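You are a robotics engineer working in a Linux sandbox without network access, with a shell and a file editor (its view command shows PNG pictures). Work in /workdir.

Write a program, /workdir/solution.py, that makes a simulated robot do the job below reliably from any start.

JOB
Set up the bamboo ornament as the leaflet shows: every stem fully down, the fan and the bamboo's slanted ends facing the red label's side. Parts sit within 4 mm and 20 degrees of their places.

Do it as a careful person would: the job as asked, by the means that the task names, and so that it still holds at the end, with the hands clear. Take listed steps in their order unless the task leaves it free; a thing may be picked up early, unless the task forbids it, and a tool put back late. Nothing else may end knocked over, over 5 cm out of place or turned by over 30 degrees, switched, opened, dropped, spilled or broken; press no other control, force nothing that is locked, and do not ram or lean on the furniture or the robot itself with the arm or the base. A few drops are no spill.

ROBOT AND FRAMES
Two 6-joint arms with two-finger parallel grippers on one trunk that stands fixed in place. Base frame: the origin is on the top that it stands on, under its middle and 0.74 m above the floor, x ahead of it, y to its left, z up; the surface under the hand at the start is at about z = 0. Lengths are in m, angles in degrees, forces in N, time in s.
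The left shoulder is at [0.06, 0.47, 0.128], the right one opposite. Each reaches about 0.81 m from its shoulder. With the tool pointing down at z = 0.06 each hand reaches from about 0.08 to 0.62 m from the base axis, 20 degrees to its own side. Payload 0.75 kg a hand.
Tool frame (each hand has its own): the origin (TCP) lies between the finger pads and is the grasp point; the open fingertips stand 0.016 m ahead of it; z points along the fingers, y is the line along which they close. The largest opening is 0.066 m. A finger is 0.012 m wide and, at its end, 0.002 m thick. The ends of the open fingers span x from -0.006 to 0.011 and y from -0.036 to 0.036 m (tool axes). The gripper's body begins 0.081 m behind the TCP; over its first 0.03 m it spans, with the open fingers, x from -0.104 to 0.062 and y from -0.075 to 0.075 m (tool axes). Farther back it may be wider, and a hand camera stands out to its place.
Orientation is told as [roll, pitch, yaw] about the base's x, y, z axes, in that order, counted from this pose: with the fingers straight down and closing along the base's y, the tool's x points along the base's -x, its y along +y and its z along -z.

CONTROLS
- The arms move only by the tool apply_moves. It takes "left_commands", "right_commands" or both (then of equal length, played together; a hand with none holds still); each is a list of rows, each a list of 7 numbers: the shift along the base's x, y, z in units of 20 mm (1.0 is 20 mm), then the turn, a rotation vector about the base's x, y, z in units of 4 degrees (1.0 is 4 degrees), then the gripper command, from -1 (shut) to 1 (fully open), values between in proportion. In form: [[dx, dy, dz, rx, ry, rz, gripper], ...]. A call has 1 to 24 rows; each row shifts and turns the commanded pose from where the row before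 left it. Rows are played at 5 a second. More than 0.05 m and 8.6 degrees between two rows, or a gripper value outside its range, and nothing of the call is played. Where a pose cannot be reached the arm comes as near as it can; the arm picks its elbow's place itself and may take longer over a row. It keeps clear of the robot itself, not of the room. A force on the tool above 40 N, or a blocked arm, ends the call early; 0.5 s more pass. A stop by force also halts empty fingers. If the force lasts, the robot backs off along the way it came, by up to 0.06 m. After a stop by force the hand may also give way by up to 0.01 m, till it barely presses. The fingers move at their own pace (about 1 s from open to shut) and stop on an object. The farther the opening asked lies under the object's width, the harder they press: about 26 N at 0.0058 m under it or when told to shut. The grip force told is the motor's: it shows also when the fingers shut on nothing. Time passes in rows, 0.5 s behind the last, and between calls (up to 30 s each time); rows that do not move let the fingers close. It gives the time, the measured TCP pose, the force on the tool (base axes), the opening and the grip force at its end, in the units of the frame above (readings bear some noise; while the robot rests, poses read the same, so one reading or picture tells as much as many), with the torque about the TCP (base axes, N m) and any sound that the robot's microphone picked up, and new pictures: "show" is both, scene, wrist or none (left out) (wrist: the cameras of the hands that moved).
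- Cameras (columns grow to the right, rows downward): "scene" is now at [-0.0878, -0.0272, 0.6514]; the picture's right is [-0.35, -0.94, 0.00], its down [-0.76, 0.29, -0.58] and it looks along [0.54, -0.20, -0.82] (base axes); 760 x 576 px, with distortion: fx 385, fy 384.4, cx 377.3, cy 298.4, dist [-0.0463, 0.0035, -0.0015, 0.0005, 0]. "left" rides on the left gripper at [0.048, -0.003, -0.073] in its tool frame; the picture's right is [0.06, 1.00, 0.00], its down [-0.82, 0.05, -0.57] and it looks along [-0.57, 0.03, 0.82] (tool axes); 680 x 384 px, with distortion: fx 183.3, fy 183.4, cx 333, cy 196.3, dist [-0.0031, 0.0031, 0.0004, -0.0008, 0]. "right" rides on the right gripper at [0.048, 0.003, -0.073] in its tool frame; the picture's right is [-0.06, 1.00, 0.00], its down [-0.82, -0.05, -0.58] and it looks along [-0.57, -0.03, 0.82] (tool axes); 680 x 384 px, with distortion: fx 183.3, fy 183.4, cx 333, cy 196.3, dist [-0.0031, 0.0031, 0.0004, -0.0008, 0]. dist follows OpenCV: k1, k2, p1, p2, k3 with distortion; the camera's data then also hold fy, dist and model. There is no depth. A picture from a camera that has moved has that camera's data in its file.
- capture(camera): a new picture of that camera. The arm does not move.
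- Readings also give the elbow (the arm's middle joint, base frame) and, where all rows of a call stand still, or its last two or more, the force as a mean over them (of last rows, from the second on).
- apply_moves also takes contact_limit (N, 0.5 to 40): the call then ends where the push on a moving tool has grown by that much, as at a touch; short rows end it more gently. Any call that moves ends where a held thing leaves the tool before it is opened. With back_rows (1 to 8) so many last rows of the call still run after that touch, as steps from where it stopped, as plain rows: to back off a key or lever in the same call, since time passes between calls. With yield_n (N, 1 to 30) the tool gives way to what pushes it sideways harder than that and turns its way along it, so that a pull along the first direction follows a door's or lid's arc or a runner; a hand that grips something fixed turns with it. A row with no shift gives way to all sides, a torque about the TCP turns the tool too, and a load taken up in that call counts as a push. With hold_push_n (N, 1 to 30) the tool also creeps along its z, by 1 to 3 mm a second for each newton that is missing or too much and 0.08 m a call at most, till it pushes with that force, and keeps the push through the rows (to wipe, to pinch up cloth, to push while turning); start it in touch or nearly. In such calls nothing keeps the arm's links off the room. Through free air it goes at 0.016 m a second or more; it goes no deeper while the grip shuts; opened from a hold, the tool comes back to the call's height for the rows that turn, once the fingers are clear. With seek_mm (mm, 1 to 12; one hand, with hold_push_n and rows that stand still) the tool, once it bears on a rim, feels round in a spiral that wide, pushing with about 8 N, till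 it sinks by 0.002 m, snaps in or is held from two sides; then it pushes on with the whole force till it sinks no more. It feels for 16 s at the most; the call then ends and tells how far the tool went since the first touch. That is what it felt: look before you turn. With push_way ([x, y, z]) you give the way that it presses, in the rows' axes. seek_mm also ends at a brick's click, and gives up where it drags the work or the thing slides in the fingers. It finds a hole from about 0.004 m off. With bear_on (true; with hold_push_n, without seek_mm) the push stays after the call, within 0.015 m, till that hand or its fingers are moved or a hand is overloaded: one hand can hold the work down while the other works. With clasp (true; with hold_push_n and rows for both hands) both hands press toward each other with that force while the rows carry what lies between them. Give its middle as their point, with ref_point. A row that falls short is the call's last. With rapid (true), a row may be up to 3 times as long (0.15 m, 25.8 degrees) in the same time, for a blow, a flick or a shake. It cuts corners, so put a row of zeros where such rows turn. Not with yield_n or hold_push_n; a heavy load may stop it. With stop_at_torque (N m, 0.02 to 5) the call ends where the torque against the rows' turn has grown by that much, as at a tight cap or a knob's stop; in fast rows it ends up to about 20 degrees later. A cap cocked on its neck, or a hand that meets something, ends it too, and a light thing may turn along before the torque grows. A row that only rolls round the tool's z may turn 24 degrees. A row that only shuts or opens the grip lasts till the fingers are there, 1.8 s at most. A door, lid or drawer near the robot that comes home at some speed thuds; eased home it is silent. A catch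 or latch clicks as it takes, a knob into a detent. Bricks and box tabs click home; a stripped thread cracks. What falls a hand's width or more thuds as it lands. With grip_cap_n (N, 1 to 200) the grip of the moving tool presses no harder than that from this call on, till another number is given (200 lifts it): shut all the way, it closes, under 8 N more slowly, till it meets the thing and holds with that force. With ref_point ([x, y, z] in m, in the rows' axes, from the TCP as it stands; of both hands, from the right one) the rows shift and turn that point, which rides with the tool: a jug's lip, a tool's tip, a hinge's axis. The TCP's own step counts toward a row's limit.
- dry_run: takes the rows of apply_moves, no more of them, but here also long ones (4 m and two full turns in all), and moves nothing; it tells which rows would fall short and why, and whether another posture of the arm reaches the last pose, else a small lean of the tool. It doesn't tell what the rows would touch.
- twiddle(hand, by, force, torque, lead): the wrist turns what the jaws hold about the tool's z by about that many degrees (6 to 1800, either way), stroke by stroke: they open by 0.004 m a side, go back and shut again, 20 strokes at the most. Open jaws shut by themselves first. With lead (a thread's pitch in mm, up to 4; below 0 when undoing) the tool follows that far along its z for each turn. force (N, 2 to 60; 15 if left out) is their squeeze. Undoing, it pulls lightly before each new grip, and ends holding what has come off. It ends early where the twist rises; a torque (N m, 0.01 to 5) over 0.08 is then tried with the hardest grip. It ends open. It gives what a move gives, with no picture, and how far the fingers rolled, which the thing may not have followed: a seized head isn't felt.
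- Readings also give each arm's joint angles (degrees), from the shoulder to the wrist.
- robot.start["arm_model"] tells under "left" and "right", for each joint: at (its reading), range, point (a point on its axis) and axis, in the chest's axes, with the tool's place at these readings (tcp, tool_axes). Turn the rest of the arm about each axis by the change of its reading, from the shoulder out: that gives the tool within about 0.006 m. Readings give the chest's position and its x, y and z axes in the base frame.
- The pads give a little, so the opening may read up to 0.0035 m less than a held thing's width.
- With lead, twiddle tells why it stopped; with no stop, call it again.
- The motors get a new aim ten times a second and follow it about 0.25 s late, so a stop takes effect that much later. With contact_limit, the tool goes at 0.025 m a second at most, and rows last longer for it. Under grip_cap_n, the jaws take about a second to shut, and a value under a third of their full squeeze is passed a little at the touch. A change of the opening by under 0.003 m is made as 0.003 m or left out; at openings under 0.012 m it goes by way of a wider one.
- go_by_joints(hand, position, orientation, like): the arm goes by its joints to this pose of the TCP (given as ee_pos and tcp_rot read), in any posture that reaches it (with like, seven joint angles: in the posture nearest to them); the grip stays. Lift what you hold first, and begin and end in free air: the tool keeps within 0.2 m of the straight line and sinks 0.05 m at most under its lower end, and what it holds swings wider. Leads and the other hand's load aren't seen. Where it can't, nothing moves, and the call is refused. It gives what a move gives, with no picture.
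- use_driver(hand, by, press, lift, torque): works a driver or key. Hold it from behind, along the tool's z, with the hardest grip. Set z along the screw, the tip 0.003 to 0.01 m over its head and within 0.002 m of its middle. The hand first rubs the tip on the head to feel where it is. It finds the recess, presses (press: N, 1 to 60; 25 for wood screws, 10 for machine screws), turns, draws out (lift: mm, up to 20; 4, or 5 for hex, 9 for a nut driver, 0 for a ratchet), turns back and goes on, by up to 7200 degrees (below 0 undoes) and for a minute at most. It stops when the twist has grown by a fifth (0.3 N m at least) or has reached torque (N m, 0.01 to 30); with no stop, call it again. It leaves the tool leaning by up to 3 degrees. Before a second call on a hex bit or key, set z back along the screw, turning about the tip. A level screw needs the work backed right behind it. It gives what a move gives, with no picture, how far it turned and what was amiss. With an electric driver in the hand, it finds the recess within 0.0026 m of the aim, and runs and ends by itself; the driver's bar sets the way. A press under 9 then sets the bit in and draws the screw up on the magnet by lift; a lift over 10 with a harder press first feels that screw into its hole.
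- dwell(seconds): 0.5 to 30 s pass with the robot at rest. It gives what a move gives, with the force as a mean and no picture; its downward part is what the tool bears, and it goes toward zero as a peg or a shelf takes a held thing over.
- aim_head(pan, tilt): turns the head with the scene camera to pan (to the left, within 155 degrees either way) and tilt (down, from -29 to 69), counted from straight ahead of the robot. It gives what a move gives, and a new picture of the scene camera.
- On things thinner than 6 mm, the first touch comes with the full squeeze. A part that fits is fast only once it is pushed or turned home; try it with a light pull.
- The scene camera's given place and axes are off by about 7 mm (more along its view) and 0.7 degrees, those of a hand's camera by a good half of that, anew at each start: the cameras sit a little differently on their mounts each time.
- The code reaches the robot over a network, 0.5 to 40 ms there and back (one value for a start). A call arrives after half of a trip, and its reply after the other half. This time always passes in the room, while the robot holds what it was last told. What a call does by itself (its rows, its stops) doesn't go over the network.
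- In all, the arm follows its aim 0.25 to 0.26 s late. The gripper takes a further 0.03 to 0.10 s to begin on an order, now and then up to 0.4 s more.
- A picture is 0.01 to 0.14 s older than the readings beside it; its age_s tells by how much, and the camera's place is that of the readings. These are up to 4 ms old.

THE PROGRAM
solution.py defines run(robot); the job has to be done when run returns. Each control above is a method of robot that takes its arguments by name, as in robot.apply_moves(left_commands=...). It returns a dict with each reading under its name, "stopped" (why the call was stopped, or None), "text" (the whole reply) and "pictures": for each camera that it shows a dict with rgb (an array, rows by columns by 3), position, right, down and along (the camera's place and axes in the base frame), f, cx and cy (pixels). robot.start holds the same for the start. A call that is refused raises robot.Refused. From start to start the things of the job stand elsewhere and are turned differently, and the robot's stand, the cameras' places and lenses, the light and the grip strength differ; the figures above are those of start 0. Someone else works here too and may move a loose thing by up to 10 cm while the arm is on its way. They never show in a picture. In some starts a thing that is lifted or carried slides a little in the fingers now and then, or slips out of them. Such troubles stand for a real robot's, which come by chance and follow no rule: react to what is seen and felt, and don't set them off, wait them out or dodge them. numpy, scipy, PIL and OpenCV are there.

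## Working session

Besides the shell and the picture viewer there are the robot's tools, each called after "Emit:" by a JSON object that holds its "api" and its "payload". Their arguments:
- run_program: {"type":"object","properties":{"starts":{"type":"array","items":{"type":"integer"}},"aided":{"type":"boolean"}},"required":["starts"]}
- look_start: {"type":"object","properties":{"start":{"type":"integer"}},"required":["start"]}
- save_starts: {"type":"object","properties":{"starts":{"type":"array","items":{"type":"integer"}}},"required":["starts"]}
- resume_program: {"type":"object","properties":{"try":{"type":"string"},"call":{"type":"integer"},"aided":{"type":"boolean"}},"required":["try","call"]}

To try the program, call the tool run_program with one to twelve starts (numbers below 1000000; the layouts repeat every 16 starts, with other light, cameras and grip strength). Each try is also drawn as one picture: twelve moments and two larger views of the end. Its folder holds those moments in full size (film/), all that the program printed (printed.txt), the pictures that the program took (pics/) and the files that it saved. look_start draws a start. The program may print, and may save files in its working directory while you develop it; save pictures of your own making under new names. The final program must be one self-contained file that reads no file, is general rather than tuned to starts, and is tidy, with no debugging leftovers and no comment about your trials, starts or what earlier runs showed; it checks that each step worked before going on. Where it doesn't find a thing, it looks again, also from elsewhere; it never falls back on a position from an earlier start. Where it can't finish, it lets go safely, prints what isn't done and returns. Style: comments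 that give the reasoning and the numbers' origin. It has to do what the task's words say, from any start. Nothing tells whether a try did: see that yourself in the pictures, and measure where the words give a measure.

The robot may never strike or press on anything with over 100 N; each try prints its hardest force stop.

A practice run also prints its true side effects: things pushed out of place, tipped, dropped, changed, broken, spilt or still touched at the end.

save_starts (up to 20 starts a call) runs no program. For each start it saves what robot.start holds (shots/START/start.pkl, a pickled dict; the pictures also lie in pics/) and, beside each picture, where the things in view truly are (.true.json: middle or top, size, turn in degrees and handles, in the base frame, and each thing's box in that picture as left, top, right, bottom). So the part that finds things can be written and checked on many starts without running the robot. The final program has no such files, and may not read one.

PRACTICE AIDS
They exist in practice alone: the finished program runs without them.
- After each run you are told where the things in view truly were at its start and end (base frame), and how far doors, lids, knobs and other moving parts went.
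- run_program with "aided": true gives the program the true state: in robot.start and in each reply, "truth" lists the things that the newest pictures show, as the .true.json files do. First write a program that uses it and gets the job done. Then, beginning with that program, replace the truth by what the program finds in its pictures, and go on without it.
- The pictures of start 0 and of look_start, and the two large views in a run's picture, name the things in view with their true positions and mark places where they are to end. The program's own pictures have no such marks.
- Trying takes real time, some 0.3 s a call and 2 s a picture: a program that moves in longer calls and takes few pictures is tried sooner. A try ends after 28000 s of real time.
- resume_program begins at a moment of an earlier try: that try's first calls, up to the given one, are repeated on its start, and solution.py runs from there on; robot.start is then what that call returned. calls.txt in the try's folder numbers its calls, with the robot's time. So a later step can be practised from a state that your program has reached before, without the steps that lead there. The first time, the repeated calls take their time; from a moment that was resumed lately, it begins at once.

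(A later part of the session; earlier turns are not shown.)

```bash
cd /workdir && cat src/i_job.py dev/trace.py
```

```text
# ---------------------------------------------------------------- the job

CELLS = grid(np.arange(0.05, 0.62, 0.04), np.arange(-0.6, 0.2, 0.04), [0.03])  # the table, in spots
CLOSE, FAR = (0.11, 0.22), (0.2, 0.42)  # distances to look from


class Job:
    def __init__(self, robot):
        self.scene = Scene()
        self.arms = [Arm(robot, side, self.scene) for side in ("right", "left")]
        self.arms[0].other, self.arms[1].other = self.arms[::-1]

    @property
    def held(self):
        return self.arms[0].load or self.arms[1].load

    # ------------------------------------------------------------ looking

    def look_at(self, points, distances, earlier=(), weights=None, without=None, arms=None, merit=None):
        """Takes the view of some points that adds most to earlier ones. Gives None if there is
        none. An arm that holds a part stays where it is; an idle one gets out of the way."""
        weights = np.ones(len(points)) if weights is None else weights
        choices = []
        for arm in arms or [arm for arm in self.arms if not arm.load]:
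            q, cameras, gain = offers(arm, points, weights, distances, earlier,
                                      self.scene.things(without), bool(arm.other.load))
            gain *= (merit(q, cameras) if merit else 1) / (1 + 0.2 * norm((q - arm.q) * arm.LEVERS))
            choices += [(gain[n], arm, q[n]) for n in np.argsort(-gain)[:4] if gain[n] > 0]
        for _, arm, q in sorted(choices, key=lambda choice: -choice[0]):
            if not arm.other.load:
                arm.other.park()
            try:
                return arm.travel(q, picture=True)
            except NoWay:
                continue
        return None

    def survey(self):
        """Looks the table over with both hand cameras. Most views also show the base's holes,
        from postures as different as can be, and so tell how each arm's readings are off."""
        scene, views, sightings = self.scene, [], []
        for arm, wanted in zip(self.arms, (9, 6)):
            def merit(q, cameras):
                been = [view.reading[0] for view in views if view.arm is arm]
                novelty = np.minimum(cdist(q, been).min(1), 1.6) if been else 1
                if scene.base is None:
                    return novelty
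                mouths = carry(scene.base, HOLE_MOUTHS)
                seen, directions = showing(arm.lens, arm.lens.open_area(arm.camera, arm.width),
                                           cameras, mouths, 0.27)
                return novelty * (0.1 + seen.min(1) * (directions[:, 0, 2] > 0.6))

            for _ in range(2 * wanted + 4):
                if sum(sighting[0].arm is arm for sighting in sightings) >= wanted:
                    break
                points, weights = CELLS, np.ones(len(CELLS))
                if scene.base is not None:
                    points = np.vstack([CELLS, carry(scene.base, HOLE_MOUTHS)])
                    weights = np.r_[weights, [len(CELLS) / len(HOLES) / 2] * len(HOLES)]
                view = self.look_at(points, FAR, views, weights, arms=[arm], merit=merit)
                if view:
                    views.append(view)
                    holes = find_holes(view)
                    if holes:
                        sightings.append((view, *holes))
                        scene.base, _ = calibrate(self.arms, sightings)
        for view in views:
            view.place()
        sightings = [(view, *holes) for view in views if (holes := find_holes(view))]
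        if any(sum(sighting[0].arm is arm for sighting in sightings) < 3 for arm in self.arms):
            raise Trouble("the base was not found")
        _, misfits = calibrate(self.arms, sightings)
        limit = max(1.1, np.median(misfits))
        scene.base, _ = calibrate(self.arms, [s for s, misfit in zip(sightings, misfits) if misfit <= limit])
        for view in views:
            view.place()
        scene.leaflet = find_leaflet(views, scene)
        self.take_stock(views)

    def take_stock(self, views):
        """Finds the lost parts in these views, and takes more of them till all are sure: close
        ones of what is doubtful, and others from wherever the table has been seen least."""
        scene = self.scene
        for rounds_left in range(5, -1, -1):
            doubtful = []
            for part in sorted((part for part in scene.parts if part.lost), key=lambda part: -part.kind.length):
                fit = find_part(part.kind, views, scene)
                if fit and fit.support > np.interp(rounds_left, [0, 4], [FOUND, SURE]):
                    part.put(fit.frame)
                elif fit:
                    doubtful.append(axis_points(part.kind, fit.frame))
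            find_stands(views, scene)
            scene.mind_the_lost()
            if not (rounds_left and any(part.lost for part in scene.parts)):
                break
            for points, distances in [(points, CLOSE) for points in doubtful * 2] + [(CELLS, FAR)]:
                view = self.look_at(points, distances, views)
                views += [view] if view else []
        # Now that it is known what hides what, all can be measured better.
        for part in scene.standing():
            fit = fit_standing(part.kind, part.frame, views, scene, scene.things(part))
            if borne_out(fit):
                part.put(fit.frame)

    def search(self):
        """Something is not where it was. Looks the table over anew, most of all around the last
        places of what is missing, and gives up all that the new views speak against."""
        scene, views = self.scene, []
        scene.unseen = []
        for arm in self.arms:
            arm.park()
            arm.set_opening(WIDEST)
        scene.mind_the_lost()
        weights = 0.2 + sum(np.exp(-(norm(CELLS - part.place[:3, 3]) / 0.13) ** 2)
                            for part in scene.parts if part.lost and part.place is not None)
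        for _ in range(5):
            view = self.look_at(CELLS, (0.16, 0.34), views, weights * np.ones(len(CELLS)))
            views += [view] if view else []
        track_base(views, scene)
        for part in scene.standing():
            part.lost = belied(locate(part.kind.look, part_guess(part.kind, part.frame, 2, 2, 8),
                                      views, scene.rng, scene.things(part)))
        for half, stand in list(scene.stands.items()):
            del scene.stands[half]
            guess = level_guess(stand.frame @ along(Z, -STAND_TOP / 2 * MM), 2, 2)
            if not belied(refine(STANDS[half], guess, views, scene.things())):
                scene.stands[half] = stand
        self.take_stock(views)

    def check(self, part, views):
        """Measures a part that should be in a hole, in views that track_base() has corrected."""
        scene = self.scene
        guess = Guess(part.frame, part.frame, (0.7, 0.7, 5), (2, 2, 12 if part.kind.faces else 0))
        fit = locate(part.kind.look, guess, best_views(views, axis_points(part.kind, part.frame), 4),
                     scene.rng, scene.things(part))
        if borne_out(fit):
            part.put(fit.frame)
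        return borne_out(fit)

    def verify(self, parts, views):
        """Checks parts in their holes, with more views where needed. What is not seen is lost."""
        track_base(views, self.scene)
        for part in parts:
            for _ in range(2):
                if self.check(part, views):
                    break
                view = self.look_at(axis_points(part.kind, part.frame), CLOSE, views, without=part)
                if view:
                    views.append(view)
                    track_base([view], self.scene)
            else:
                part.lost = not self.check(part, views)

    def inspect(self):
        """Goes over the whole ornament from several sides: a later part may have upset an earlier."""
        parts, views = [part for part in self.scene.parts if self.scene.hole_of(part) is not None], []
        points = np.vstack([part.point([45, part.kind.length - 15]) for part in parts])
        for _ in range(4):
            view = self.look_at(points + 25 * MM * Z, (0.15, 0.26), views)
            views += [view] if view else []
        self.verify(parts, views)

    # ------------------------------------------------------------ handling

    def pick(self, arm, part, way, azimuth):
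        """Takes a part up, or out of the other hand."""
        scene, kind, giver = self.scene, part.kind, part.holder
        grasp, width = GRASPS[kind].tools[way, azimuth], GRASPS[kind].width[way]
        if not giver:
            arm.other.park()
        arm.get_clear()
        arm.set_opening(width + 2 * SPARE if giver else
                        best_opening(arm, part.frame @ grasp, width, scene.obstacles(part, LOW_TABLE)))
        views = [arm.travel(posture(backed_off(part.frame @ grasp), arm.shoulder)[0], picture=True)]
        if giver:
            self.measure(part, views + [giver.look()])
        else:
            fit = locate(kind.look, part_guess(kind, part.frame, 2, 2, 6), views, scene.rng, scene.things(part))
            if not borne_out(fit):
                part.lost = True
                raise Trouble(f"the {kind.name} is not where it was")
            part.put(fit.frame)
        tool = part.frame @ grasp
        arm.settle(backed_off(tool), (4, 3, 12))
        arm.glide(backed_off(tool, 0.4))
        arm.glide(tool)
        arm.settle(tool, (2.5, 2, 2.5))
        opening = arm.opening
        arm.set_opening(0)
        if not arm.grips(width):
            self.let_go(arm, opening)
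            if not giver:
                part.lost = True
            raise Trouble(f"the fingers did not close on the {kind.name}")
        out = way_out(part)
        part.pass_to(arm)
        # The fingers have centred it.
        part.grip[1, 3] -= carry(part.grip, GRASPS[kind].height[way] * MM * Z[None])[0, 1]
        if giver:
            self.let_go(giver, giver.width + 2 * SPARE)
        else:
            arm.lift(out)

    def let_go(self, arm, opening, picture=False):
        arm.set_opening(opening)
        if arm.load:
            arm.load.pass_to(None)
        return arm.glide(backed_off(arm.tool), picture)

    def measure(self, part, views):
        """Finds out how a held part sits in the fingers."""
        for scale in (1, 3):
            fit = locate(part.kind.look, grip_guess(part, scale), views, self.scene.rng, self.scene.things())
            if borne_out(fit) and (scale > 1 or fit.support > SURE):
                part.put(fit.frame)
                return fit
        raise Unseen(f"the {part.kind.name} is not seen in the fingers")

    def sight(self, part, hole, watching):
        """Measures a held part against the base, with its own hand's camera and with the other
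        one. That looks on from the side; it goes there first unless it is `watching` already."""
        arm = part.holder
        views = [arm.look()]
        if watching:
            views.append(arm.other.look())
        else:
            points = np.vstack([part.point([3, 15, 30, 45, part.kind.heart]),
                                carry(self.scene.base, HOLE_MOUTHS[[hole]] + 5 * MM * Z)])
            view = self.look_at(points, CLOSE, views, np.array([3, 2, 1, 1, 1, 2.0]))
            views += [view] if view else []
        track_base(views, self.scene)
        self.measure(part, views)

    def lower(self, part, hole):
        """Lowers a part into its hole in short steps, steering its foot till it is in. The joints
        are soft, so a foot on the rim shows as a push that grows by a few newtons a step."""
        arm, mouth = part.holder, carry(self.scene.base, HOLE_MOUTHS)[hole]
        free = []
        for _ in range(25):
            foot = part.point(0) - mouth
            if foot[2] < LET_GO - HOLE_DEPTH * MM + 1.5 * MM:
                return
            aside = foot * [1, 1, 0] * (foot[2] > 0.5 * MM and norm(foot[:2]) > 0.5 * MM)
            if foot[2] < 4 * MM and norm(aside) > 1.2 * MM:
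                down = 0
            else:
                down = 4 * MM if foot[2] < -6 * MM else 3 * MM
            arm.nudge(-aside - down * Z)
            if part.point(0)[2] > mouth[2] + 1 * MM and down:
                free.append(arm.force[2])
            elif free and arm.force[2] > np.median(free[-3:]) + (4 if foot[2] > -5 * MM else 8):
                return

    def insert(self, part, hole, turned):
        scene, arm = self.scene, part.holder

        def tool_at(height):
            return scene.seat(hole) @ turn(Z, turned) @ along(Z, height) @ inverse(part.grip)

        # It arrives well clear of its neighbours, as it is not yet known just how it is held.
        arm.other.park()
        arm.other.set_opening(WIDEST)
        arm.travel(posture(arm.clear_of(tool_at(HOVER), 10 * MM), arm.shoulder)[0])
        arm.ahead = [tool_at(HOVER), tool_at(LET_GO), backed_off(tool_at(LET_GO))]
        self.sight(part, hole, watching=False)
        for peck in range(4):
            arm.settle(tool_at(HOVER + 10 * MM), (3, 3, 3))
            arm.glide(tool_at(HOVER))
            self.sight(part, hole, watching=peck != 2)
            self.lower(part, hole)
            self.sight(part, hole, watching=True)
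            foot = part.point(0) - scene.seat(hole)[:3, 3]
            if foot[2] < (HOLE_DEPTH - 9) * MM and norm(foot[:2]) < 4 * MM:
                break
            arm.lift((HOVER + 8 * MM - foot[2]) * Z)
        else:
            raise Trouble(f"the {part.kind.name} did not go into its hole")
        view = self.let_go(arm, best_opening(arm, arm.tool, arm.width + 2 * MM, scene.obstacles()), picture=True)
        arm.ahead = []
        part.put(scene.seat(hole) @ turn(Z, heading(part.frame) - heading(scene.base)))
        self.verify([part], [view, arm.other.look()])

    def hand_over(self, plan):
        part, giver = plan.part, plan.part.holder
        frame, way, azimuth = plan.meeting()
        giver.other.park()
        giver.travel(posture(frame @ inverse(part.grip), giver.shoulder)[0])
        self.pick(giver.other, part, way, azimuth)

    def put_down(self, part):
        """Lays a held part on the table. It may roll, so it has to be looked for afterwards."""
        arm, tool = part.holder, resting_place(part)
        arm.other.park()
        arm.travel(posture(shift(HOVER * Z) @ tool, arm.shoulder)[0])
        arm.glide(tool)
        self.let_go(arm, min(arm.width + 2 * SPARE, WIDEST))
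        part.lost = True

    # ------------------------------------------------------------ the whole of it

    def advance(self, hole, whim):
        """Takes the next step toward filling a hole."""
        scene, kind = self.scene, ORDER[hole]
        if self.held and self.held.kind is not kind:
            self.put_down(self.held)
        parts = [part for part in scene.parts if part.kind is kind
                 and not (scene.hole_of(part) is not None and scene.done(scene.hole_of(part)))]
        if not self.held and (scene.unsure or all(part.lost for part in parts)):
            self.search()
            return
        if self.held:
            plan = Plan(self.arms, self.held, hole, whim)
        else:
            parts = [part for part in parts if part is scene.part_in(hole)] or parts
            plans = [Plan(self.arms, part, hole, whim) for part in parts if not part.lost]
            (cost, arm, way, azimuth), plan = min(((plan.first_grasp(), plan) for plan in plans),
                                                  key=lambda entry: entry[0][0])
            if not np.isfinite(cost):
                plan.part.lost = True
                raise Trouble(f"no way was found to take the {kind.name}")
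            self.pick(arm, plan.part, way, azimuth)
        cost, turned = plan.seating()
        if np.isfinite(cost):
            self.insert(plan.part, hole, turned)
        else:
            self.hand_over(plan)

    def recover(self, trouble):
        """Takes note of a part that has left the fingers, and draws a held one out of the base."""
        print("Trying again:", trouble)
        for arm in self.arms:
            arm.ahead, part = [], arm.load
            if part and arm.emptied():
                part.pass_to(None)
                part.lost = True
            elif part and isinstance(trouble, Unseen):
                self.put_down(part)
            elif part:
                foot = carry(inverse(self.scene.base), part.point([0]))[0]
                below = HOLE_FLOOR * MM + HOVER - foot[2]
                if np.abs(foot[:2]).max() < BASE_HALF * MM and below > 0:
                    arm.lift(below * Z)

    def fill(self, hole):
        troubles = 0
        for _ in range(16):
            if self.scene.done(hole):
                return
            try:
                self.advance(hole, whim=min(0.7 * troubles, 3))
            except Trouble as trouble:
                troubles += 1
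                try:
                    self.recover(trouble)
                except Trouble as further:
                    print("Still in trouble:", further)
        if not self.scene.done(hole):
            raise Trouble(f"the {ORDER[hole].name} could not be set")

    def missing(self):
        return [hole for hole in range(len(HOLES)) if not self.scene.done(hole)]

    def build(self):
        self.survey()
        for _ in range(3):
            for hole in self.missing():
                self.fill(hole)
            self.inspect()
            if not self.missing():
                return

    def leave(self):
        """Lets go of what is still held, and takes both hands away."""
        if self.held:
            self.put_down(self.held)
        for arm in self.arms:
            arm.park()


def run(robot):
    job = Job(robot)
    for stage in job.build, job.leave:
        try:
            stage()
        except Trouble as trouble:
            print("Giving up:", trouble)
    missing = [ORDER[hole].name for hole in job.missing()]
    print("Not in place: " + ", ".join(missing) if missing else "The ornament is set up.")


# ======== development trace (not part of the final program)
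import pickle, time, os, functools, traceback
np.set_printoptions(precision=1, suppress=True, linewidth=250)
_LOG = []
def log(*a):
    if not _LOG: _LOG.append(open('log.txt', 'w'))
    print(*a, file=_LOG[0], flush=True)
_T = dict(views=[], moves=[], fits=[], time=0, truth=[], job=None, depth=0, calls=0)
_NAMES = {'purple kale rosette': 'kale rosette'}
def dv(a, b): return difference(a, b) / ([MM] * 3 + [DEG] * 3)
def _state(sc):
    return dict(base=sc.base, leaflet=sc.leaflet, stands={h: s.frame for h, s in sc.stands.items()},
                parts=[(None if p.frame is None else p.frame.copy(), p.lost, p.holder and p.holder.side) for p in sc.parts])
_call = Arm.call
def _call2(self, control, **k):
    r = _call(self, control, **k); _T['time'] = r['time']; _T['calls'] += 1
    if r.get('truth'): _T['truth'] = r['truth']
    if r.get('heard'): log('   HEARD', r['heard'], r['time'], 'call', _T['calls'])
    if r.get('stopped'): log('   STOPPED', r['stopped'], r['time'], 'call', _T['calls'], self.width, self.force)
    _T['reply'] = r; _T['moves'].append((self.side, k.get(self.side + '_commands'), self.reading, self.force, self.width, r['time'], r['stopped'], _T.get('tag'), self.load and self.load.kind.name))
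    return r
Arm.call = _call2
_vinit = View.__init__
def _vinit2(self, arm, reply):
    _vinit(self, arm, reply); self.n = len(_T['views'])
    _T['views'].append(dict(tag=_T.get('tag', ''), side=arm.side, reading=self.reading, opening=self.opening, screen=self.screen, call=_T['calls'],
                            jpg=cv2.imencode('.png', self.rgb)[1], truth=reply.get('truth'), t=reply['time'], state=_state(arm.scene)))
View.__init__ = _vinit2
def _truth_of(part):
    sc = _T['job'].scene
    c = [t for t in _T['truth'] if _NAMES.get(t['name'], t['name']) == part.kind.name]
    b = [t for t in _T['truth'] if t['name'] == 'ornament base']
    if b: _T['off'] = sc.base[:3, 3] - np.array(b[0]['centre']) * [1, 1, 0]
    if not c or part.frame is None or 'off' not in _T: return ''
    L = {PINE: 128, BERRY: 118, PLUM: 125, KALE: 76}.get(part.kind, part.kind.length)
    mine = part.point(L / 2); t = min(c, key=lambda t: norm(t['centre'] + _T['off'] - mine))
    return 'TRUE-me %s tilt %s/%.0f yaw %s/%.0f' % ((t['centre'] + _T['off'] - mine) / MM, t.get('tilt'), np.arccos(part.frame[2, 2]) / DEG, t.get('yaw'), heading(part.frame) / DEG)
_locate = locate
def locate(look, guess, views, rng, solids):
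    f = _locate(look, guess, views, rng, solids)
    name = next((k.name for k in ORDER if k.look is look), 'block')
    _T['fits'].append(dict(name=name, views=[getattr(v, 'n', -1) for v in views], cams=[v.camera for v in views], guess=guess.frame, pivot=guess.pivot, spread=guess.spread, frame=f.frame, support=f.support, tag=_T.get('tag')))
    if _T.get('tag') not in ('take_stock', 'survey'):
        log('      fit#%d' % (len(_T['fits']) - 1), name, [getattr(v, 'n', -1) for v in views], '%.2f/%d' % (f.support, f.count), f.steps * guess.spread / ([MM] * 3 + [DEG] * 3))
    return f
_find_part = find_part
def find_part(kind, views, scene):
    f = _find_part(kind, views, scene)
    log('    find', kind.name, len(views), f and '%.2f/%d' % (f.support, f.count), f and f.frame[:3, 3] / MM, f and f.frame[:3, 2])
    return f
_calibrate = calibrate
def calibrate(arms, s):
    r = _calibrate(arms, s); _T['cal'] = r[1]; return r
_track = track_base
def track_base(views, scene):
    b = scene.base; r = _track(views, scene); d = dv(b, scene.base)[[0, 1, 5]]
    if not r or np.abs(d).max() > 1: log('      base', r, d)
    return r
def _wrap(cls, name, before=None, after=None):
    f = getattr(cls, name)
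    @functools.wraps(f)
    def g(self, *a, **k):
        old = _T.get('tag'); 
        if before: _T['tag'] = name; log('[%.0f c%d cpu%.0f]' % (_T['time'], _T['calls'], time.process_time()), name, before(self, *a, **k))
        try: r = f(self, *a, **k)
        finally: _T['tag'] = old
        if after: log('    ', name, '->', after(self, r, *a, **k))
        return r
    setattr(cls, name, g)
def _foot(job, part, hole): return (part.point(0) - carry(job.scene.base, HOLE_MOUTHS)[hole]) / MM
def _stock(j):
    return '\n' + '\n'.join('       %s %s %s' % (p.kind.name, 'LOST' if p.lost else '%s %s %.0f' % (p.frame[:3, 3] / MM, p.frame[:3, 2], heading(p.frame) / DEG), '') for p in j.scene.parts) + '\n       stands %s leaflet %s' % ([(h, s.frame[:2, 3] / MM) for h, s in j.scene.stands.items()], j.scene.leaflet is not None and (j.scene.leaflet[:2, 3] / MM, round(heading(j.scene.leaflet) / DEG)))
_wrap(Job, 'survey', lambda j: '', lambda j, r: (_T['cal'].round(2).tolist(), j.scene.base[:2, 3] / MM, heading(j.scene.base) / DEG, [a.errors[:6] / DEG for a in j.arms]))
_wrap(Job, 'take_stock', lambda j, v: len(v), lambda j, r, v: _stock(j))
_wrap(Job, 'search', lambda j: '')
_wrap(Job, 'inspect', lambda j: '', lambda j, r: j.missing())
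_wrap(Job, 'fill', lambda j, h: '================ %d %s' % (h, ORDER[h].name))
_wrap(Job, 'pick', lambda j, arm, p, w, a: (arm.side, p.kind.name, 'h%d t%d d%d az%d' % (GRASPS[p.kind].height[w], GRASPS[p.kind].tilt[w], GRASPS[p.kind].depth[w], a * 10), _truth_of(p)),
      lambda j, r, arm, p, w, a: 'width %.1f force %s' % (arm.width / MM, arm.force))
_wrap(Job, 'insert', lambda j, p, h, t: (p.holder.side, 'turned %.0f' % (t / DEG)))
_wrap(Job, 'hand_over', lambda j, p: '')
_wrap(Job, 'put_down', lambda j, p: '')
_wrap(Job, 'recover', lambda j, t: ('TROUBLE', t, [a.width for a in j.arms]))
_wrap(Job, 'sight', None, lambda j, r, p, h, watching: 'foot %s axis %s %s' % (_foot(j, p, h), p.frame[:2, 2] / DEG, _truth_of(p)))
_wrap(Job, 'check', None, lambda j, r, p, v: '%s %s z %.1f yaw %.1f %s' % (p.kind.name, r, p.frame[2, 3] / MM - HOLE_FLOOR, wrapped(heading(p.frame) - heading(j.scene.base)) / DEG, _truth_of(p)))
_wrap(Plan, 'first_grasp', None, lambda p, r: 'cost %.1f' % r[0])
_wrap(Plan, 'seating', None, lambda p, r: 'cost %.1f' % r[0])
_lower, _nudge, _settle, _setop = Job.lower, Arm.nudge, Arm.settle, Arm.set_opening
def _lower2(self, part, hole):
    _T['low'] = (self, part, hole); _T['steps'] = []
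    try: return _lower(self, part, hole)
    finally: _T['low'] = None; log('     lower', ' '.join(_T['steps']))
def _nudge2(self, offset):
    _nudge(self, offset)
    if _T.get('low'): _T['steps'].append('(%.1f %.1f %.1f|%.1f)' % (*_foot(*_T['low']), self.force[2]))
def _settle2(self, goal, within):
    a = dv(ORIGIN, inverse(goal) @ self.tool); n = _T['calls']; _settle(self, goal, within)
    log('       settle', a, _T['calls'] - n, dv(ORIGIN, inverse(goal) @ self.tool))
def _setop2(self, o):
    _setop(self, o)
    if o == 0: log('       shut %.1f' % (self.width / MM), _T['reply'][self.side + '_grasp_force'])
Job.lower, Arm.nudge, Arm.settle, Arm.set_opening = _lower2, _nudge2, _settle2, _setop2
_jinit = Job.__init__
def _jinit2(self, robot): _jinit(self, robot); _T['job'] = self
Job.__init__ = _jinit2
_run = run
def run(robot):
    try: _run(robot)
    except Exception: log(traceback.format_exc()); raise
    finally:
        j = _T['job']; log('END', _T['time'], _T['calls'], 'pictures', len(_T['views']), 'cpu', time.process_time(), j.missing())
        pickle.dump(dict(views=_T['views'], fits=_T['fits'], moves=_T['moves'], errors={a.side: a.errors for a in j.arms}, start=robot.start, base=j.scene.base), open('views.pkl', 'wb'))
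```

```bash
cd /workdir && cat lib.py dev/util.py mont.py sub.py build.sh; ls runs/012_start0 runs/012_start0/pics | head -30; ls -la --time-style=full-iso runs/012_start0/pics | awk '{print $7, $9}' | head -40; head -30 runs/012_start0/calls.txt
```

```text
import pickle,sys,time,types,glob
exec(''.join(open(f).read() for f in sorted(glob.glob('/workdir/src/*.py'))+['/workdir/dev/util.py']))
from mont import mont
def load(r):
    D=pickle.load(open(f'/workdir/runs/{r}/views.pkl','rb')); rob=types.SimpleNamespace(start=D['start']); scene=Scene()
    arms={s:Arm(rob,s,scene) for s in('right','left')}; arms['right'].other,arms['left'].other=arms['left'],arms['right']
    for s in arms: arms[s].errors=D['errors'][s]
    V=[]
    for d in D['views']:
        v=View.__new__(View); v.arm=arms[d['side']]; v.lens=v.arm.lens; v.__dict__.update({k:d[k] for k in d if k!='side'}); v.__dict__.setdefault('screen',None); v.place(); v.bits=(colour_bits(v.rgb)|OPEN)*v.lens.open_area(v.arm.camera,v.opening); V.append(v)
    scene.base=D['base']; return scene,arms,V
def rect(v,frame,x,y,res=.25):
    xs=np.arange(x[0],x[1],res); ys=np.arange(y[1],y[0],-res); P=np.stack([*np.meshgrid(xs,ys),np.zeros((len(ys),len(xs)))],-1)*MM
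    uv=v.pixels(carry(frame,P.reshape(-1,3))).reshape(len(ys),len(xs),2).astype(np.float32)
    return cv2.remap(v.rgb[...,::-1].copy(),uv[...,0],uv[...,1],cv2.INTER_CUBIC)
def ticks(im,x,y,res=.25,step=10):
    im=im.copy()
    for t in range(int(np.ceil(x[0]/step))*step,int(x[1]),step):
        c=int((t-x[0])/res); cv2.line(im,(c,im.shape[0]-8),(c,im.shape[0]),(255,255,0),1); cv2.putText(im,str(t),(c-8,im.shape[0]-10),0,.3,(255,255,0),1)
    for t in range(int(np.ceil(y[0]/step))*step,int(y[1]),step):
        r=int((y[1]-t)/res); cv2.line(im,(0,r),(8,r),(255,255,0),1); cv2.putText(im,str(t),(10,r+3),0,.3,(255,255,0),1)
    return im

def recal(sc,arms,V):
    S=[(v,*h) for v in V if v.tag=='survey' for h in [find_holes(v)] if h]; sc.base,m=calibrate([arms['right'],arms['left']],S)
    for v in V: v.place()
    b=[t for v in V for t in v.truth or [] if t['name']=='ornament base']
    if b: sc.off=sc.base[:3,3]-np.array(b[0]['centre'])*[1,1,0]

RUNS=sorted(r[5:] for r in glob.glob('/workdir/runs/00[89]_*'.replace('/workdir/','')))
import os
def loadc(r):
    """load, with a cached recalibration"""
    sc,arms,V=load(r); f=f'/workdir/runs/{r}/cal.pkl'
    if not os.path.exists(f):
        S=[(v,*h) for v in V if v.tag.startswith(('survey','close')) for h in [find_holes(v)] if h]; A=[arms['right'],arms['left']]
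        base,m=calibrate(A,S); base,m=calibrate(A,[s for s,x in zip(S,m) if x<1.1])
        pickle.dump((base,{s:a.errors for s,a in arms.items()}),open(f,'wb'))
    sc.base,e=pickle.load(open(f,'rb'))
    for s in arms: arms[s].errors=e[s]
    for v in V: v.place()
    b=[t for v in V for t in v.truth or [] if t['name']=='ornament base'][0]
    c=np.array(b['centre'])*[1,1,0]; sc.T=shift(sc.base[:3,3]-c)
    return sc,arms,V
def things(V):
    th={}
    for v in V:
        for t in v.truth or []:
            n=t['name']
            if n=='pine sprig':
                k=[k for k in th if k.startswith('pine') and norm(np.subtract(th[k]['centre'],t['centre']))<.02]
                n=k[0] if k else f'pine{len(th)}'
            th.setdefault(n,t)
    return th
def true_scene(sc,V):
    th=things([v for v in V if v.tag=='survey']); allth=things(V)
    sc.parts=[Part(KINDS[t['name']],sc.T@truth_frame(t)) for t in th.values() if t['name'] in KINDS]; sc.stands={}
    for n,t in allth.items():
        F=sc.T@shift(np.array(t['centre'])*[1,1,0])@turn(Z,t.get('yaw',0)*DEG)
        if 'stand' in n:
            a,b=np.array(t['size'][:2])*500; sc.stands[round(a),round(b)]=Solid(F,(-a,a),(-b,b),(0,28))
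        if 'leaflet' in n: sc.leaflet=F@along(Y,-.0965)
    sc.unseen=[]
def draw(v,look,frame,im=None,col=(0,255,255),k=1,solids=None):
    if im is None: im=cv2.resize(v.rgb[...,::-1],None,fx=k,fy=k,interpolation=cv2.INTER_CUBIC)
    P,n,c,r=outline(look,frame,v); W=carry(frame,P)
    if solids is not None and len(W): W=W[unhidden(v.eye,W,solids)]
    for x,y in (v.pixels(W)+.5)*k-.5: cv2.circle(im,(int(round(x)),int(round(y))),1 if k>2 else 0,col,-1)
    return im
def crop(v,look,frames,size=300,solids=None,gamma=.7):
    P=v.pixels(carry(frames[0],np.vstack([p.points for p in look.pieces]))); P=np.clip(P,0,v.lens.size); c=(P.min(0)+P.max(0))/2; h=max((P.max(0)-P.min(0)).max()/2*1.2,20); k=size/2/h
    M=np.array([[k,0,size/2-k*c[0]],[0,k,size/2-k*c[1]]]); im=cv2.warpAffine(v.rgb[...,::-1],M,(size,size),flags=cv2.INTER_CUBIC); im=(255*(im/255.)**gamma).astype(np.uint8)
    for F,col in zip(frames,[(255,255,0),(0,0,255),(255,0,255)]):
        W=carry(F,outline(look,F,v)[0])
        if solids is not None and len(W): W=W[unhidden(v.eye,W,solids)]
        for x,y in v.pixels(W)@M[:,:2].T+M[:,2]: cv2.circle(im,(int(round(x*8)),int(round(y*8))),6,col,-1,cv2.LINE_AA,3)
    return im
def err(p,F):
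    """centre error (mm), axis error, yaw error"""
    c=np.array([[0,0,p.kind.length*MM/2]]); d=(carry(F,c)-carry(p.frame,c))[0]/MM
    return d,np.arccos(np.clip(F[:3,2]@p.frame[:3,2],-1,1))/DEG,(wrapped((heading(F)-heading(p.frame))*(2 if p.kind is FAN else 1))/(2 if p.kind is FAN else 1)/DEG if p.kind.faces else 0)
def paint(v):
    im=(cv2.cvtColor(v.rgb,cv2.COLOR_RGB2GRAY)[...,None]*np.ones(3)*.3).astype(np.uint8)
    for b,c in [(PALE,(200,200,200)),(WOOD,(120,190,210)),(BROWN,(20,70,140)),(NEEDLES,(200,160,0)),(GREEN,(0,220,0)),(GOLD,(0,255,255)),(RED,(0,0,255)),(PINK,(200,130,255)),(PURPLE,(255,0,150))]: im[v.bits&b>0]=c
    im[v.bits==0]=0
    return im

# ======== development helpers
import pickle, time, os
np.set_printoptions(precision=1,suppress=True,linewidth=200)
LOGF=None
def log(*a):
    global LOGF
    if LOGF is None: LOGF=open('log.txt','w')
    print(*a,file=LOGF,flush=True)
KINDS={'short bamboo':SHORT,'middle bamboo':MIDDLE,'tall bamboo':TALL,'pine sprig':PINE,'berry sprig':BERRY,'plum blossom sprig':PLUM,'gold fan':FAN,'purple kale rosette':KALE}
TRUE_LEN={PINE:128,BERRY:118,PLUM:125,KALE:76,FAN:90}
def truth_frame(t,off=np.zeros(3)):
    k=KINDS[t['name']]; R=turn(Z,t.get('yaw',0)*DEG)@turn(X,t.get('tilt',0)*DEG*(t.get('tilt',0)>30))
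    return shift(np.array(t['centre'])+off)@R@along(Z,-TRUE_LEN.get(k,k.length)*MM/2)
def dv(T0,T1): return difference(T0,T1)/([MM]*3+[DEG]*3)
import sys,cv2,numpy as np
def mont(ims,out,cols=2,scale=1,labels=None):
    ims=[cv2.imread(i) if isinstance(i,str) else i for i in ims]
    ims=[cv2.resize(i,None,fx=scale,fy=scale,interpolation=cv2.INTER_CUBIC if scale>1 else cv2.INTER_AREA) if scale!=1 else i.copy() for i in ims]
    h=max(i.shape[0] for i in ims); w=max(i.shape[1] for i in ims)
    rows=-(-len(ims)//cols); M=np.zeros((rows*h,cols*w,3),np.uint8)
    for k,i in enumerate(ims):
        if labels: cv2.putText(i,str(labels[k]),(4,16),0,.55,(0,0,0),3); cv2.putText(i,str(labels[k]),(4,16),0,.55,(0,255,255),1)
        M[k//cols*h:k//cols*h+i.shape[0],k%cols*w:k%cols*w+i.shape[1]]=i
    cv2.imwrite(out,M)
if __name__=='__main__':
    f=sys.argv[4:]; mont(f,sys.argv[1],int(sys.argv[2]),float(sys.argv[3]),[x.split('/')[-1] for x in f])
def sub(p,*pairs):
    s=open(p).read()
    for a,b in pairs:
        assert s.count(a)==1,(p,a,s.count(a))
        s=s.replace(a,b)
    open(p,'w').write(s)
#!/bin/bash
# build.sh extra files...
cd /workdir; export LC_ALL=C; cat src/*.py "$@" > solution.py
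runs/012_start0:
calls.txt
film
film.png
log.txt
pics
printed.txt
solution.py
views.pkl

runs/012_start0/pics:
000_left.json
000_left.png
000_right.json
000_right.png
000_scene.json
000_scene.png
002_right.json
002_right.png
006_right.json
006_right.png
007_right.json
007_right.png
011_right.json
011_right.png
014_right.json
014_right.png
015_right.json
015_right.png
016_right.json
 
10:16:30.449584851 .
10:18:26.150357960 ..
00:00:00.000000000 000_left.json
00:00:00.000000000 000_left.png
00:00:00.000000000 000_right.json
00:00:00.000000000 000_right.png
00:00:00.000000000 000_scene.json
00:00:00.000000000 000_scene.png
00:00:00.000000000 002_right.json
00:00:00.000000000 002_right.png
00:00:00.000000000 006_right.json
00:00:00.000000000 006_right.png
00:00:00.000000000 007_right.json
00:00:00.000000000 007_right.png
00:00:00.000000000 011_right.json
00:00:00.000000000 011_right.png
00:00:00.000000000 014_right.json
00:00:00.000000000 014_right.png
00:00:00.000000000 015_right.json
00:00:00.000000000 015_right.png
00:00:00.000000000 016_right.json
00:00:00.000000000 016_right.png
00:00:00.000000000 018_right.json
00:00:00.000000000 018_right.png
00:00:00.000000000 019_right.json
00:00:00.000000000 019_right.png
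00:00:00.000000000 024_left.json
00:00:00.000000000 024_left.png
00:00:00.000000000 026_left.json
00:00:00.000000000 026_left.png
00:00:00.000000000 027_left.json
00:00:00.000000000 027_left.png
00:00:00.000000000 029_left.json
00:00:00.000000000 029_left.png
00:00:00.000000000 030_left.json
00:00:00.000000000 030_left.png
00:00:00.000000000 032_left.json
00:00:00.000000000 032_left.png
00:00:00.000000000 038_right.json
1 2.0 s apply_moves
2 7.3 s apply_moves
3 13.0 s apply_moves
4 15.7 s apply_moves
5 19.4 s apply_moves
6 25.1 s apply_moves
7 26.0 s apply_moves
8 31.7 s apply_moves
9 32.4 s apply_moves
10 35.7 s apply_moves
11 40.0 s apply_moves
12 43.7 s apply_moves
13 49.3 s apply_moves
14 54.8 s apply_moves
15 56.3 s apply_moves
16 61.0 s apply_moves
17 65.8 s apply_moves
18 69.3 s apply_moves
19 74.2 s apply_moves
20 78.1 s apply_moves
21 83.0 s apply_moves
22 118.3 s apply_moves
23 119.5 s apply_moves
24 126.1 s apply_moves
25 127.2 s apply_moves
26 128.4 s apply_moves
27 129.1 s apply_moves
28 129.8 s apply_moves
29 130.5 s apply_moves
30 131.6 s apply_moves
```

```bash
cd /workdir && grep -n "" runs/012_start0/log.txt | cut -c1-260 | sed -n 1,150p
```

```text
1:[0 c0 cpu1] survey 
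2:[83 c21 cpu8] take_stock 15
3:    find tall bamboo 15 0.63/523 [295.7 120.6   6.7] [0. 0. 1.]
4:    find middle bamboo 15 0.66/603 [337.6  19.5   6.5] [-0.  0.  1.]
5:    find pine sprig 15 0.87/277 [ 373.2 -278.3   15.2] [ 0.2 -1.  -0. ]
6:    find pine sprig 15 0.83/242 [ 149.6 -331.7   14.6] [-0.2  1.   0. ]
7:    find short bamboo 15 0.61/395 [316.1  71.6   6.1] [ 0. -0.  1.]
8:    find plum blossom sprig 15 0.68/232 [ 235.2 -392.8    5.4] [-0.  0.  1.]
9:    find berry sprig 15 0.81/223 [ 236.9 -320.6    5.6] [ 0. -0.  1.]
10:    find gold fan 15 0.65/212 [262.7   7.1   4.9] [-0. -0.  1.]
11:    find kale rosette 15 0.93/164 [191.   92.5   0.8] [-0.  0.  1.]
12:     take_stock -> 
13:       short bamboo [316.8  72.1   6.4] [-0. -0.  1.] -116 
14:       middle bamboo [337.4  19.7   6.5] [-0.  0.  1.] 0 
15:       tall bamboo [296.5 120.9   6.9] [0. 0. 1.] -32 
16:       pine sprig [ 373.2 -278.3   15.1] [ 0.2 -1.  -0. ] -171 
17:       pine sprig [ 149.6 -331.7   14.5] [-0.2  1.   0. ] 11 
18:       berry sprig [ 237.  -320.4    5.5] [ 0. -0.  1.] -117 
19:       plum blossom sprig [ 235.1 -393.1    5.5] [-0.  0.  1.] -23 
20:       gold fan [262.7   7.4   5.5] [-0. -0.  1.] 154 
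21:       kale rosette [191.   92.5   0.8] [-0.  0.  1.] -19 
22:       stands [((83, 64), array([284.3,  58.4])), ((64, 64), array([ 274. , -357.4]))] leaflet (array([ 459. , -141.9]), -81)
23:     survey -> ([0.25, 0.26, 0.31, 0.33, 0.29, 0.31, 0.3, 0.45, 0.48, 0.31, 0.43, 0.32, 0.46, 0.33, 0.31], array([ 301.9, -158.5]), np.float64(-108.9286494402771), [array([ 0.7,  0.2, -0.3, -2. , -0.3, -1.8]), array([ 0.2, -0. , -0.4, -0.7,  0. , -3.4])])
24:[83 c21 cpu42] fill ================ 0 short bamboo
25:     first_grasp -> cost 2.7
26:[83 c21 cpu43] pick ('right', 'short bamboo', 'h86 t60 d-7 az130', 'TRUE-me [ 0.2 -0.   0.1] tilt 0/1 yaw -118.0/-116')
27:      fit#40 short bamboo [15] 0.77/161 [ 0.2 -0.5 -0.4  1.1  0.4 -2.6]
28:       settle [ 5.6 -4.3  4.2 -1.5  1.3 -2.2] 4 [ 1.1 -0.3  0.7  0.2  0.   0. ]
29:       settle [-0.4  0.1  0.  -0.1  0.1  0.3] 0 [-0.4  0.1  0.  -0.1  0.1  0.3]
30:       shut 26.0 25.9
31:     pick -> width 26.0 force [ 0.7  0.1 -5.1]
32:     seating -> cost 0.1
33:[136 c34 cpu45] insert ('right', 'turned 0')
34:      fit#41 short bamboo [16, 17] 0.77/193 [1.4 0.6 1.1 0.  0.8 1. ]
35:     sight -> foot [-0.1  1.6 42.8] axis [ 0.7 -1.8] TRUE-me [ 0.2 -1.  -1.2] tilt 2/2 yaw -110.0/-108
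36:       settle [-18.3  -1.4  -9.7  -1.4  -0.    1.4] 2 [ 0.2 -0.8 -0.4  0.1 -0.2 -0. ]
37:      fit#42 short bamboo [18, 19] 0.71/221 [-1.1 -0.6 -1.5 -0.2 -0.2 -1.1]
38:     sight -> foot [-0.7 -1.5  8.9] axis [-0.2  0.1] TRUE-me [0.6 0.1 0.6] tilt 1/0 yaw -110.0/-110
39:     lower (0.2 -0.4 4.4|4.0) (0.2 -0.7 -0.8|3.5) (0.6 -0.3 -5.4|3.5) (-0.2 -0.2 -10.0|4.0) (-0.7 -0.2 -15.4|4.5) (-0.2 -0.4 -21.3|4.1)
40:      fit#43 short bamboo [20, 21] 0.77/262 [ 0.   0.2 -0.1 -0.1 -0.2 -1.3]
41:     sight -> foot [  0.4  -0.5 -21.6] axis [-0.2  1.1] TRUE-me [ 0.6 -0.   0.1] tilt 2/1 yaw -110.0/-111
42:      fit#44 short bamboo [22, 23] 0.70/296 [ 0.2  0.3 -0.2  0.3  0.1 -4.9]
43:     check -> short bamboo True z -0.2 yaw -6.6 TRUE-me [-0.2 -0.   0.7] tilt 0/0 yaw -115.0/-115
44:[166 c55 cpu49] fill ================ 1 middle bamboo
45:     first_grasp -> cost 1.0
46:[166 c55 cpu50] pick ('right', 'middle bamboo', 'h116 t20 d0 az40', 'TRUE-me [-0.8 -0.1  0. ] tilt 0/0 yaw 2.0/0')
47:      fit#45 middle bamboo [24] 0.77/195 [-0.6  0.6  1.   1.8 -1.   2.2]
48:       settle [ 1.  -1.1  9.   2.   3.   2.3] 1 [ 3.8  0.6 10.7  0.4  1.2 -0. ]
49:       settle [ 2.4 -0.1  3.2 -0.1  0.2 -0.2] 1 [ 2.2 -1.   2.3  0.2  0.4 -0.2]
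50:       shut 26.0 26.3
51:     pick -> width 25.8 force [-0.6 -0.4 -4.7]
52:     seating -> cost 0.7
53:[186 c65 cpu51] insert ('right', 'turned 0')
54:      fit#46 middle bamboo [25, 26] 0.71/224 [-0.6  0.4  1.6  0.8  0.3 -0.3]
55:     sight -> foot [12.4  4.8 43.2] axis [-2.   2.5] TRUE-me [ 0.2 -1.7 -2.6] tilt 2/3 yaw -110.0/-109
56:       settle [ -1.5  10.9 -22.   -0.9  -3.1   0.5] 2 [-0.2  0.3  1.1  0.1 -0.   0.1]
57:      fit#47 middle bamboo [27, 28] 0.68/235 [ 1.1 -0.1 -2.  -0.2  1.  -1.7]
58:     sight -> foot [-1.6 -1.3  8.9] axis [ 0.6 -0.6] TRUE-me [ 0.5 -1.3 -1.4] tilt 1/1 yaw -110.0/-111
59:     lower (-0.8 -0.1 8.7|-1.2) (-0.2 -1.4 4.9|2.2) (-0.3 -0.7 2.1|2.9) (-0.9 -0.8 -4.0|3.1) (-0.8 -0.9 -9.7|3.8) (-1.1 -1.2 -16.0|3.6) (-1.1 -1.6 -21.7|2.7)
60:      fit#48 middle bamboo [29, 30] 0.71/214 [ 0.9 -0.  -0.6  1.3  0.3 -0.3]
61:     sight -> foot [  1.5  -0.9 -22.8] axis [-0.2 -1.3] TRUE-me [-0.5  0.2 -0.7] tilt 2/1 yaw -110.0/-111
62:      fit#49 middle bamboo [31, 32] 0.74/295 [ 0.  -0.1  0.1  0.5 -0.5 -1.7]
63:     check -> middle bamboo True z 0.1 yaw -4.4 TRUE-me [ 0.2 -0.4  0.4] tilt 0/1 yaw -112.0/-113
64:[224 c86 cpu61] fill ================ 2 tall bamboo
65:     first_grasp -> cost 2.3
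66:[224 c86 cpu62] pick ('right', 'tall bamboo', 'h146 t40 d0 az70', 'TRUE-me [ 0.8  1.1 -0.4] tilt 0/0 yaw -33.0/-32')
67:[224 c86 cpu65] recover ('TROUBLE', NoWay('no free way for the left arm'), [0.0559, 0.0659])
68:     first_grasp -> cost 2.4
69:[224 c86 cpu66] pick ('right', 'tall bamboo', 'h146 t40 d0 az70', 'TRUE-me [ 0.8  1.1 -0.4] tilt 0/0 yaw -33.0/-32')
70:      fit#50 tall bamboo [33] 0.82/196 [ 0.5  2.2 -0.2  2.9 -1.  -2.4]
71:       settle [ 3.1 -1.1  5.  -1.5  4.7 -2. ] 2 [ 0.3 -1.2  1.8  0.5 -0.   0.1]
72:       settle [-0.8  0.1 -1.3 -0.4 -0.2 -0.2] 0 [-0.8  0.1 -1.3 -0.4 -0.2 -0.2]
73:       shut 26.0 26.2
74:     pick -> width 26.0 force [-1.4 -8.  -5.2]
75:     seating -> cost 0.9
76:[253 c96 cpu68] insert ('right', 'turned 0')
77:      fit#51 tall bamboo [34, 35] 0.77/213 [-0.2  0.3 -0.6 -0.4  1.2 -0.6]
78:     sight -> foot [12.1 -0.3 32.5] axis [-0.2  1.1] TRUE-me [ 0.4 -0.5  0.1] tilt 0/1 yaw -108.0/-109
79:       settle [-12.4   9.3  -2.8   0.7  -0.9  -0.3] 1 [-0.4  0.7 -0.2  0.   0.1 -0.3]
80:      fit#52 tall bamboo [36, 37] 0.81/186 [-0.4 -0.1  0.3  0.9  1.4  0.1]
81:     sight -> foot [-3.3  3.7 10.7] axis [ 0.6 -1.5] TRUE-me [ 1.6 -2.2 -0.2] tilt 1/2 yaw -108.0/-109
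82:     lower (-1.8 -1.1 6.8|1.0) (0.6 0.1 7.2|0.7) (-0.2 -1.8 2.9|2.8) (-1.0 -1.7 1.6|-1.6) (-0.5 -1.1 0.7|-2.6) (0.9 -0.5 0.4|3.2) (1.8 0.1 0.3|7.7)
83:      fit#53 tall bamboo [38, 39] 0.79/211 [ 0.1 -0.1 -0.  -0.9 -0.2 -0.7]
84:     sight -> foot [ 1.4 -2.7  0.2] axis [ 0.2 -0.8] TRUE-me [ 0.4 -1.   0.3] tilt 1/1 yaw -109.0/-110
85:       settle [-0.2 -1.4  4.2  0.7  1.   1.2] 1 [-0.6 -0.4 -0.5  0.   0.   0.3]
86:      fit#54 tall bamboo [40, 41] 0.77/212 [ 0.7 -0.2  0.2 -0.9 -0.6 -0.4]
87:     sight -> foot [-0.1 -3.7 13.1] axis [0.1 1.2] TRUE-me [ 1.  -0.4 -0.5] tilt 1/1 yaw -108.0/-109
88:     lower (0.2 -1.3 10.2|-2.3) (0.1 1.1 8.1|3.4) (-0.6 -0.6 4.6|2.1) (-0.5 0.1 -0.1|0.8) (-0.6 -1.1 -2.6|5.4) (-0.3 -1.4 -6.2|4.5) (-0.1 -1.4 -11.4|3.2) (-0.7 -1.3 -17.4|1.8)
89:      fit#55 tall bamboo [42, 43] 0.83/171 [ 0.3 -0.  -0.  -0.8 -0.9 -0.4]
90:     sight -> foot [ -0.1  -5.7 -19. ] axis [-0.1  2.7] TRUE-me [ 0.3  1.3 -0.4] tilt 1/3 yaw -108.0/-110
91:       settle [ 2.3  0.9  0.9  2.6 -1.7 -0.5] 1 [-1.1  0.6 -2.2 -0.1  0.   0.1]
92:      fit#56 tall bamboo [44, 45] 0.73/184 [-0.7  0.6  1.   1.7  0.   0.9]
93:     sight -> foot [ 2.1  2.1 10.9] axis [-0.8 -1.2] TRUE-me [-0.7 -0.2 -1.3] tilt 2/1 yaw -107.0/-108
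94:     lower (-0.5 -2.2 6.1|1.0) (0.2 -0.1 5.0|1.5) (-1.3 0.5 1.3|3.0) (0.3 0.0 0.8|2.9) (5.6 -2.9 -0.0|8.0)
95:      fit#57 tall bamboo [46, 47] 0.84/162 [-0.4  0.2 -0.8  0.3  4.3 -0.7]
96:     sight -> foot [-2.9  4.5 -0.5] axis [ 2.1 -3.6] TRUE-me [ 1.6 -1.7 -0.7] tilt 4/4 yaw -108.0/-108
97:       settle [-1.  -2.   4.2 -1.1  4.1  0.9] 2 [-2.3  2.  -2.3 -0.5 -0.   0.1]
98:      fit#58 tall bamboo [48, 49] 0.77/176 [ 0.5 -0.4  0.2  0.2 -0.6  0.3]
99:     sight -> foot [ 2.6 -1.5 12. ] axis [-1.1  0.2] TRUE-me [ 0.3 -1.  -0.5] tilt 0/1 yaw -109.0/-109
100:     lower (-0.8 -1.3 8.1|2.3) (-0.2 -0.4 2.8|0.5) (-0.1 -0.6 -1.5|3.4) (0.4 -0.6 -6.0|3.7) (0.1 -1.9 -10.8|1.2) (0.2 -3.0 -15.4|3.3) (0.4 -3.1 -19.8|4.4)
101:      fit#59 tall bamboo [50, 51] 0.89/149 [ 0.3  0.1  0.1  0.6  1.2 -1.3]
102:     sight -> foot [ -0.9   0.1 -20.1] axis [-0.9 -0.5] TRUE-me [ 1.5 -1.5 -0.3] tilt 1/1 yaw -110.0/-110
103:      fit#60 tall bamboo [52, 53] 0.77/181 [-0.5  0.3  1.1  0.9 -0.3 -1.3]
104:     check -> tall bamboo True z 1.1 yaw -3.4 TRUE-me [ 1.  -1.3 -0.6] tilt 0/1 yaw -112.0/-112
105:[331 c162 cpu79] fill ================ 3 pine sprig
106:     first_grasp -> cost 4.1
107:     first_grasp -> cost 4.1
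108:[331 c162 cpu80] pick ('right', 'pine sprig', 'h39 t60 d-7 az140', 'TRUE-me [ 0.3 -0.1 -0. ] tilt 90/90 yaw -168.0/11')
109:      fit#61 pine sprig [54] 0.96/152 [ 0.1  0.  -0.1  0.6  0.1  0. ]
110:       settle [ 1.7  0.5 -1.7 -1.1  1.   1. ] 1 [ 0.8  1.2 -0.4 -0.3  0.  -0.2]
111:       settle [ 0.5 -0.2  1.3  0.2 -0.  -0.3] 0 [ 0.5 -0.2  1.3  0.2 -0.  -0.3]
112:       shut 10.5 26.0
113:     pick -> width 10.5 force [-1.5  0.2 -5. ]
114:     seating -> cost 2.4
115:[351 c170 cpu80] insert ('right', 'turned 110')
116:      fit#62 pine sprig [55, 56] 0.83/179 [ 0.1 -0.5  2.  -0.4  0.9  0. ]
117:     sight -> foot [  8.8 -10.4  44.5] axis [1.1 0.6] TRUE-me [-0.2 -0.3 -0.5] tilt 2/1 yaw -129.0/1
118:       settle [-12.9   1.9 -23.   -0.5  -0.4   1.1] 3 [ 2.2 -0.9  2.3 -0.3 -0.1 -0. ]
119:      fit#63 pine sprig [57, 58] 0.87/197 [-0.8  0.2 -0.6  0.3  0.7  0. ]
120:     sight -> foot [ 0.1 -0.  12.5] axis [-0.6  0.6] TRUE-me [ 0.5 -0.6 -0.5] tilt 0/1 yaw -128.0/1
121:     lower (0.8 0.2 11.2|3.2) (0.4 -0.1 8.1|2.9) (-0.1 -0.2 5.0|3.4) (-0.5 -0.5 0.3|3.6) (-0.9 -0.9 -4.0|3.3) (-1.0 -0.9 -7.8|3.1) (-0.8 -0.7 -12.5|3.5) (-0.8 -0.8 -18.2|3.3)
122:      fit#64 pine sprig [59, 60] 0.78/130 [ 1.   0.3  2.  -0.5  1.   0. ]
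123:     sight -> foot [ -0.5  -1.  -17. ] axis [-2.1  0.5] TRUE-me [ 1.5 -0.3 -1.9] tilt 1/2 yaw -129.0/1
124:      fit#65 pine sprig [61, 62] 0.90/168 [-0.  -0.2 -3.1  0.3 -0.1  0. ]
125:     check -> pine sprig True z -3.1 yaw 110.1 TRUE-me [-0.1 -0.4  3.1] tilt 0/0 yaw -135.0/1
126:[390 c193 cpu89] fill ================ 4 pine sprig
127:     first_grasp -> cost 2.3
128:[390 c193 cpu90] pick ('right', 'pine sprig', 'h82 t50 d-7 az50', 'TRUE-me [0.2 0.3 0.4] tilt 90/91 yaw 10.0/-171')
129:      fit#66 pine sprig [63] 0.98/144 [ 0.3  0.5  0.4 -0.4 -0.1  0. ]
130:       settle [ 3.8 -2.4 -3.8  1.3  0.4 -0.6] 0 [ 3.8 -2.4 -3.8  1.3  0.4 -0.6]
131:       settle [ 0.2 -0.6 -0.4  0.   0.1 -0. ] 0 [ 0.2 -0.6 -0.4  0.   0.1 -0. ]
132:       shut 28.3 26.4
133:     pick -> width 28.3 force [-1.3 -0.5 -6.4]
134:     seating -> cost 0.1
135:[417 c203 cpu91] insert ('right', 'turned 160')
136:      fit#67 pine sprig [64, 65] 0.82/194 [-0.8 -0.2 -0.3 -0.5 -0.9  0. ]
137:     sight -> foot [-0.   0.1 22.4] axis [ 0.6 -0.4] TRUE-me [-0.9 -0.1 -0.4] tilt 1/1 yaw -162.0/52
138:       settle [ 0.3 -0.9 -0.8 -1.2 -0.5 -0.3] 0 [ 0.3 -0.9 -0.8 -1.2 -0.5 -0.3]
139:      fit#68 pine sprig [66, 67] 0.86/198 [-0.4 -0.2  0.1  0.7 -0.6  0. ]
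140:     sight -> foot [-0.4 -0.6 11.5] axis [ 0.6 -0.3] TRUE-me [-0.4  0.5  0.5] tilt 1/1 yaw -163.0/51
141:     lower (-0.8 -0.1 8.5|3.8) (-0.4 0.2 4.7|4.3) (0.6 0.5 0.7|3.6) (0.5 0.8 -3.3|3.9) (0.5 1.1 -8.4|3.4) (0.2 0.6 -14.1|4.0) (0.0 0.5 -20.0|3.3)
142:      fit#69 pine sprig [68, 69] 0.87/158 [ 1.3 -0.2  2.5  0.1  1.2  0. ]
143:     sight -> foot [ -0.1  -0.  -18. ] axis [0.9 0.9] TRUE-me [-0.1 -0.5 -1.9] tilt 1/1 yaw -163.0/51
144:      fit#70 pine sprig [70, 71] 0.91/176 [-0.1  0.1  0.6 -0.4 -0.1  0. ]
145:     check -> pine sprig True z 0.6 yaw 160.3 TRUE-me [ 0.4 -0.7 -0.6] tilt 0/nan yaw -160.0/51
146:[448 c223 cpu95] fill ================ 5 berry sprig
147:     first_grasp -> cost 0.6
148:[448 c223 cpu96] pick ('right', 'berry sprig', 'h98 t20 d0 az60', 'TRUE-me [-0.3  0.3  0.5] tilt 0/0 yaw -92.0/-117')
149:      fit#71 berry sprig [72] 0.99/73 [-0.3 -0.  -0.3 -0.2  0.1  0. ]
150:       settle [-1.6 -1.3 -2.1  1.1 -0.6 -1. ] 1 [-0.2  0.1  0.   0.2 -0.2 -0.1]
```

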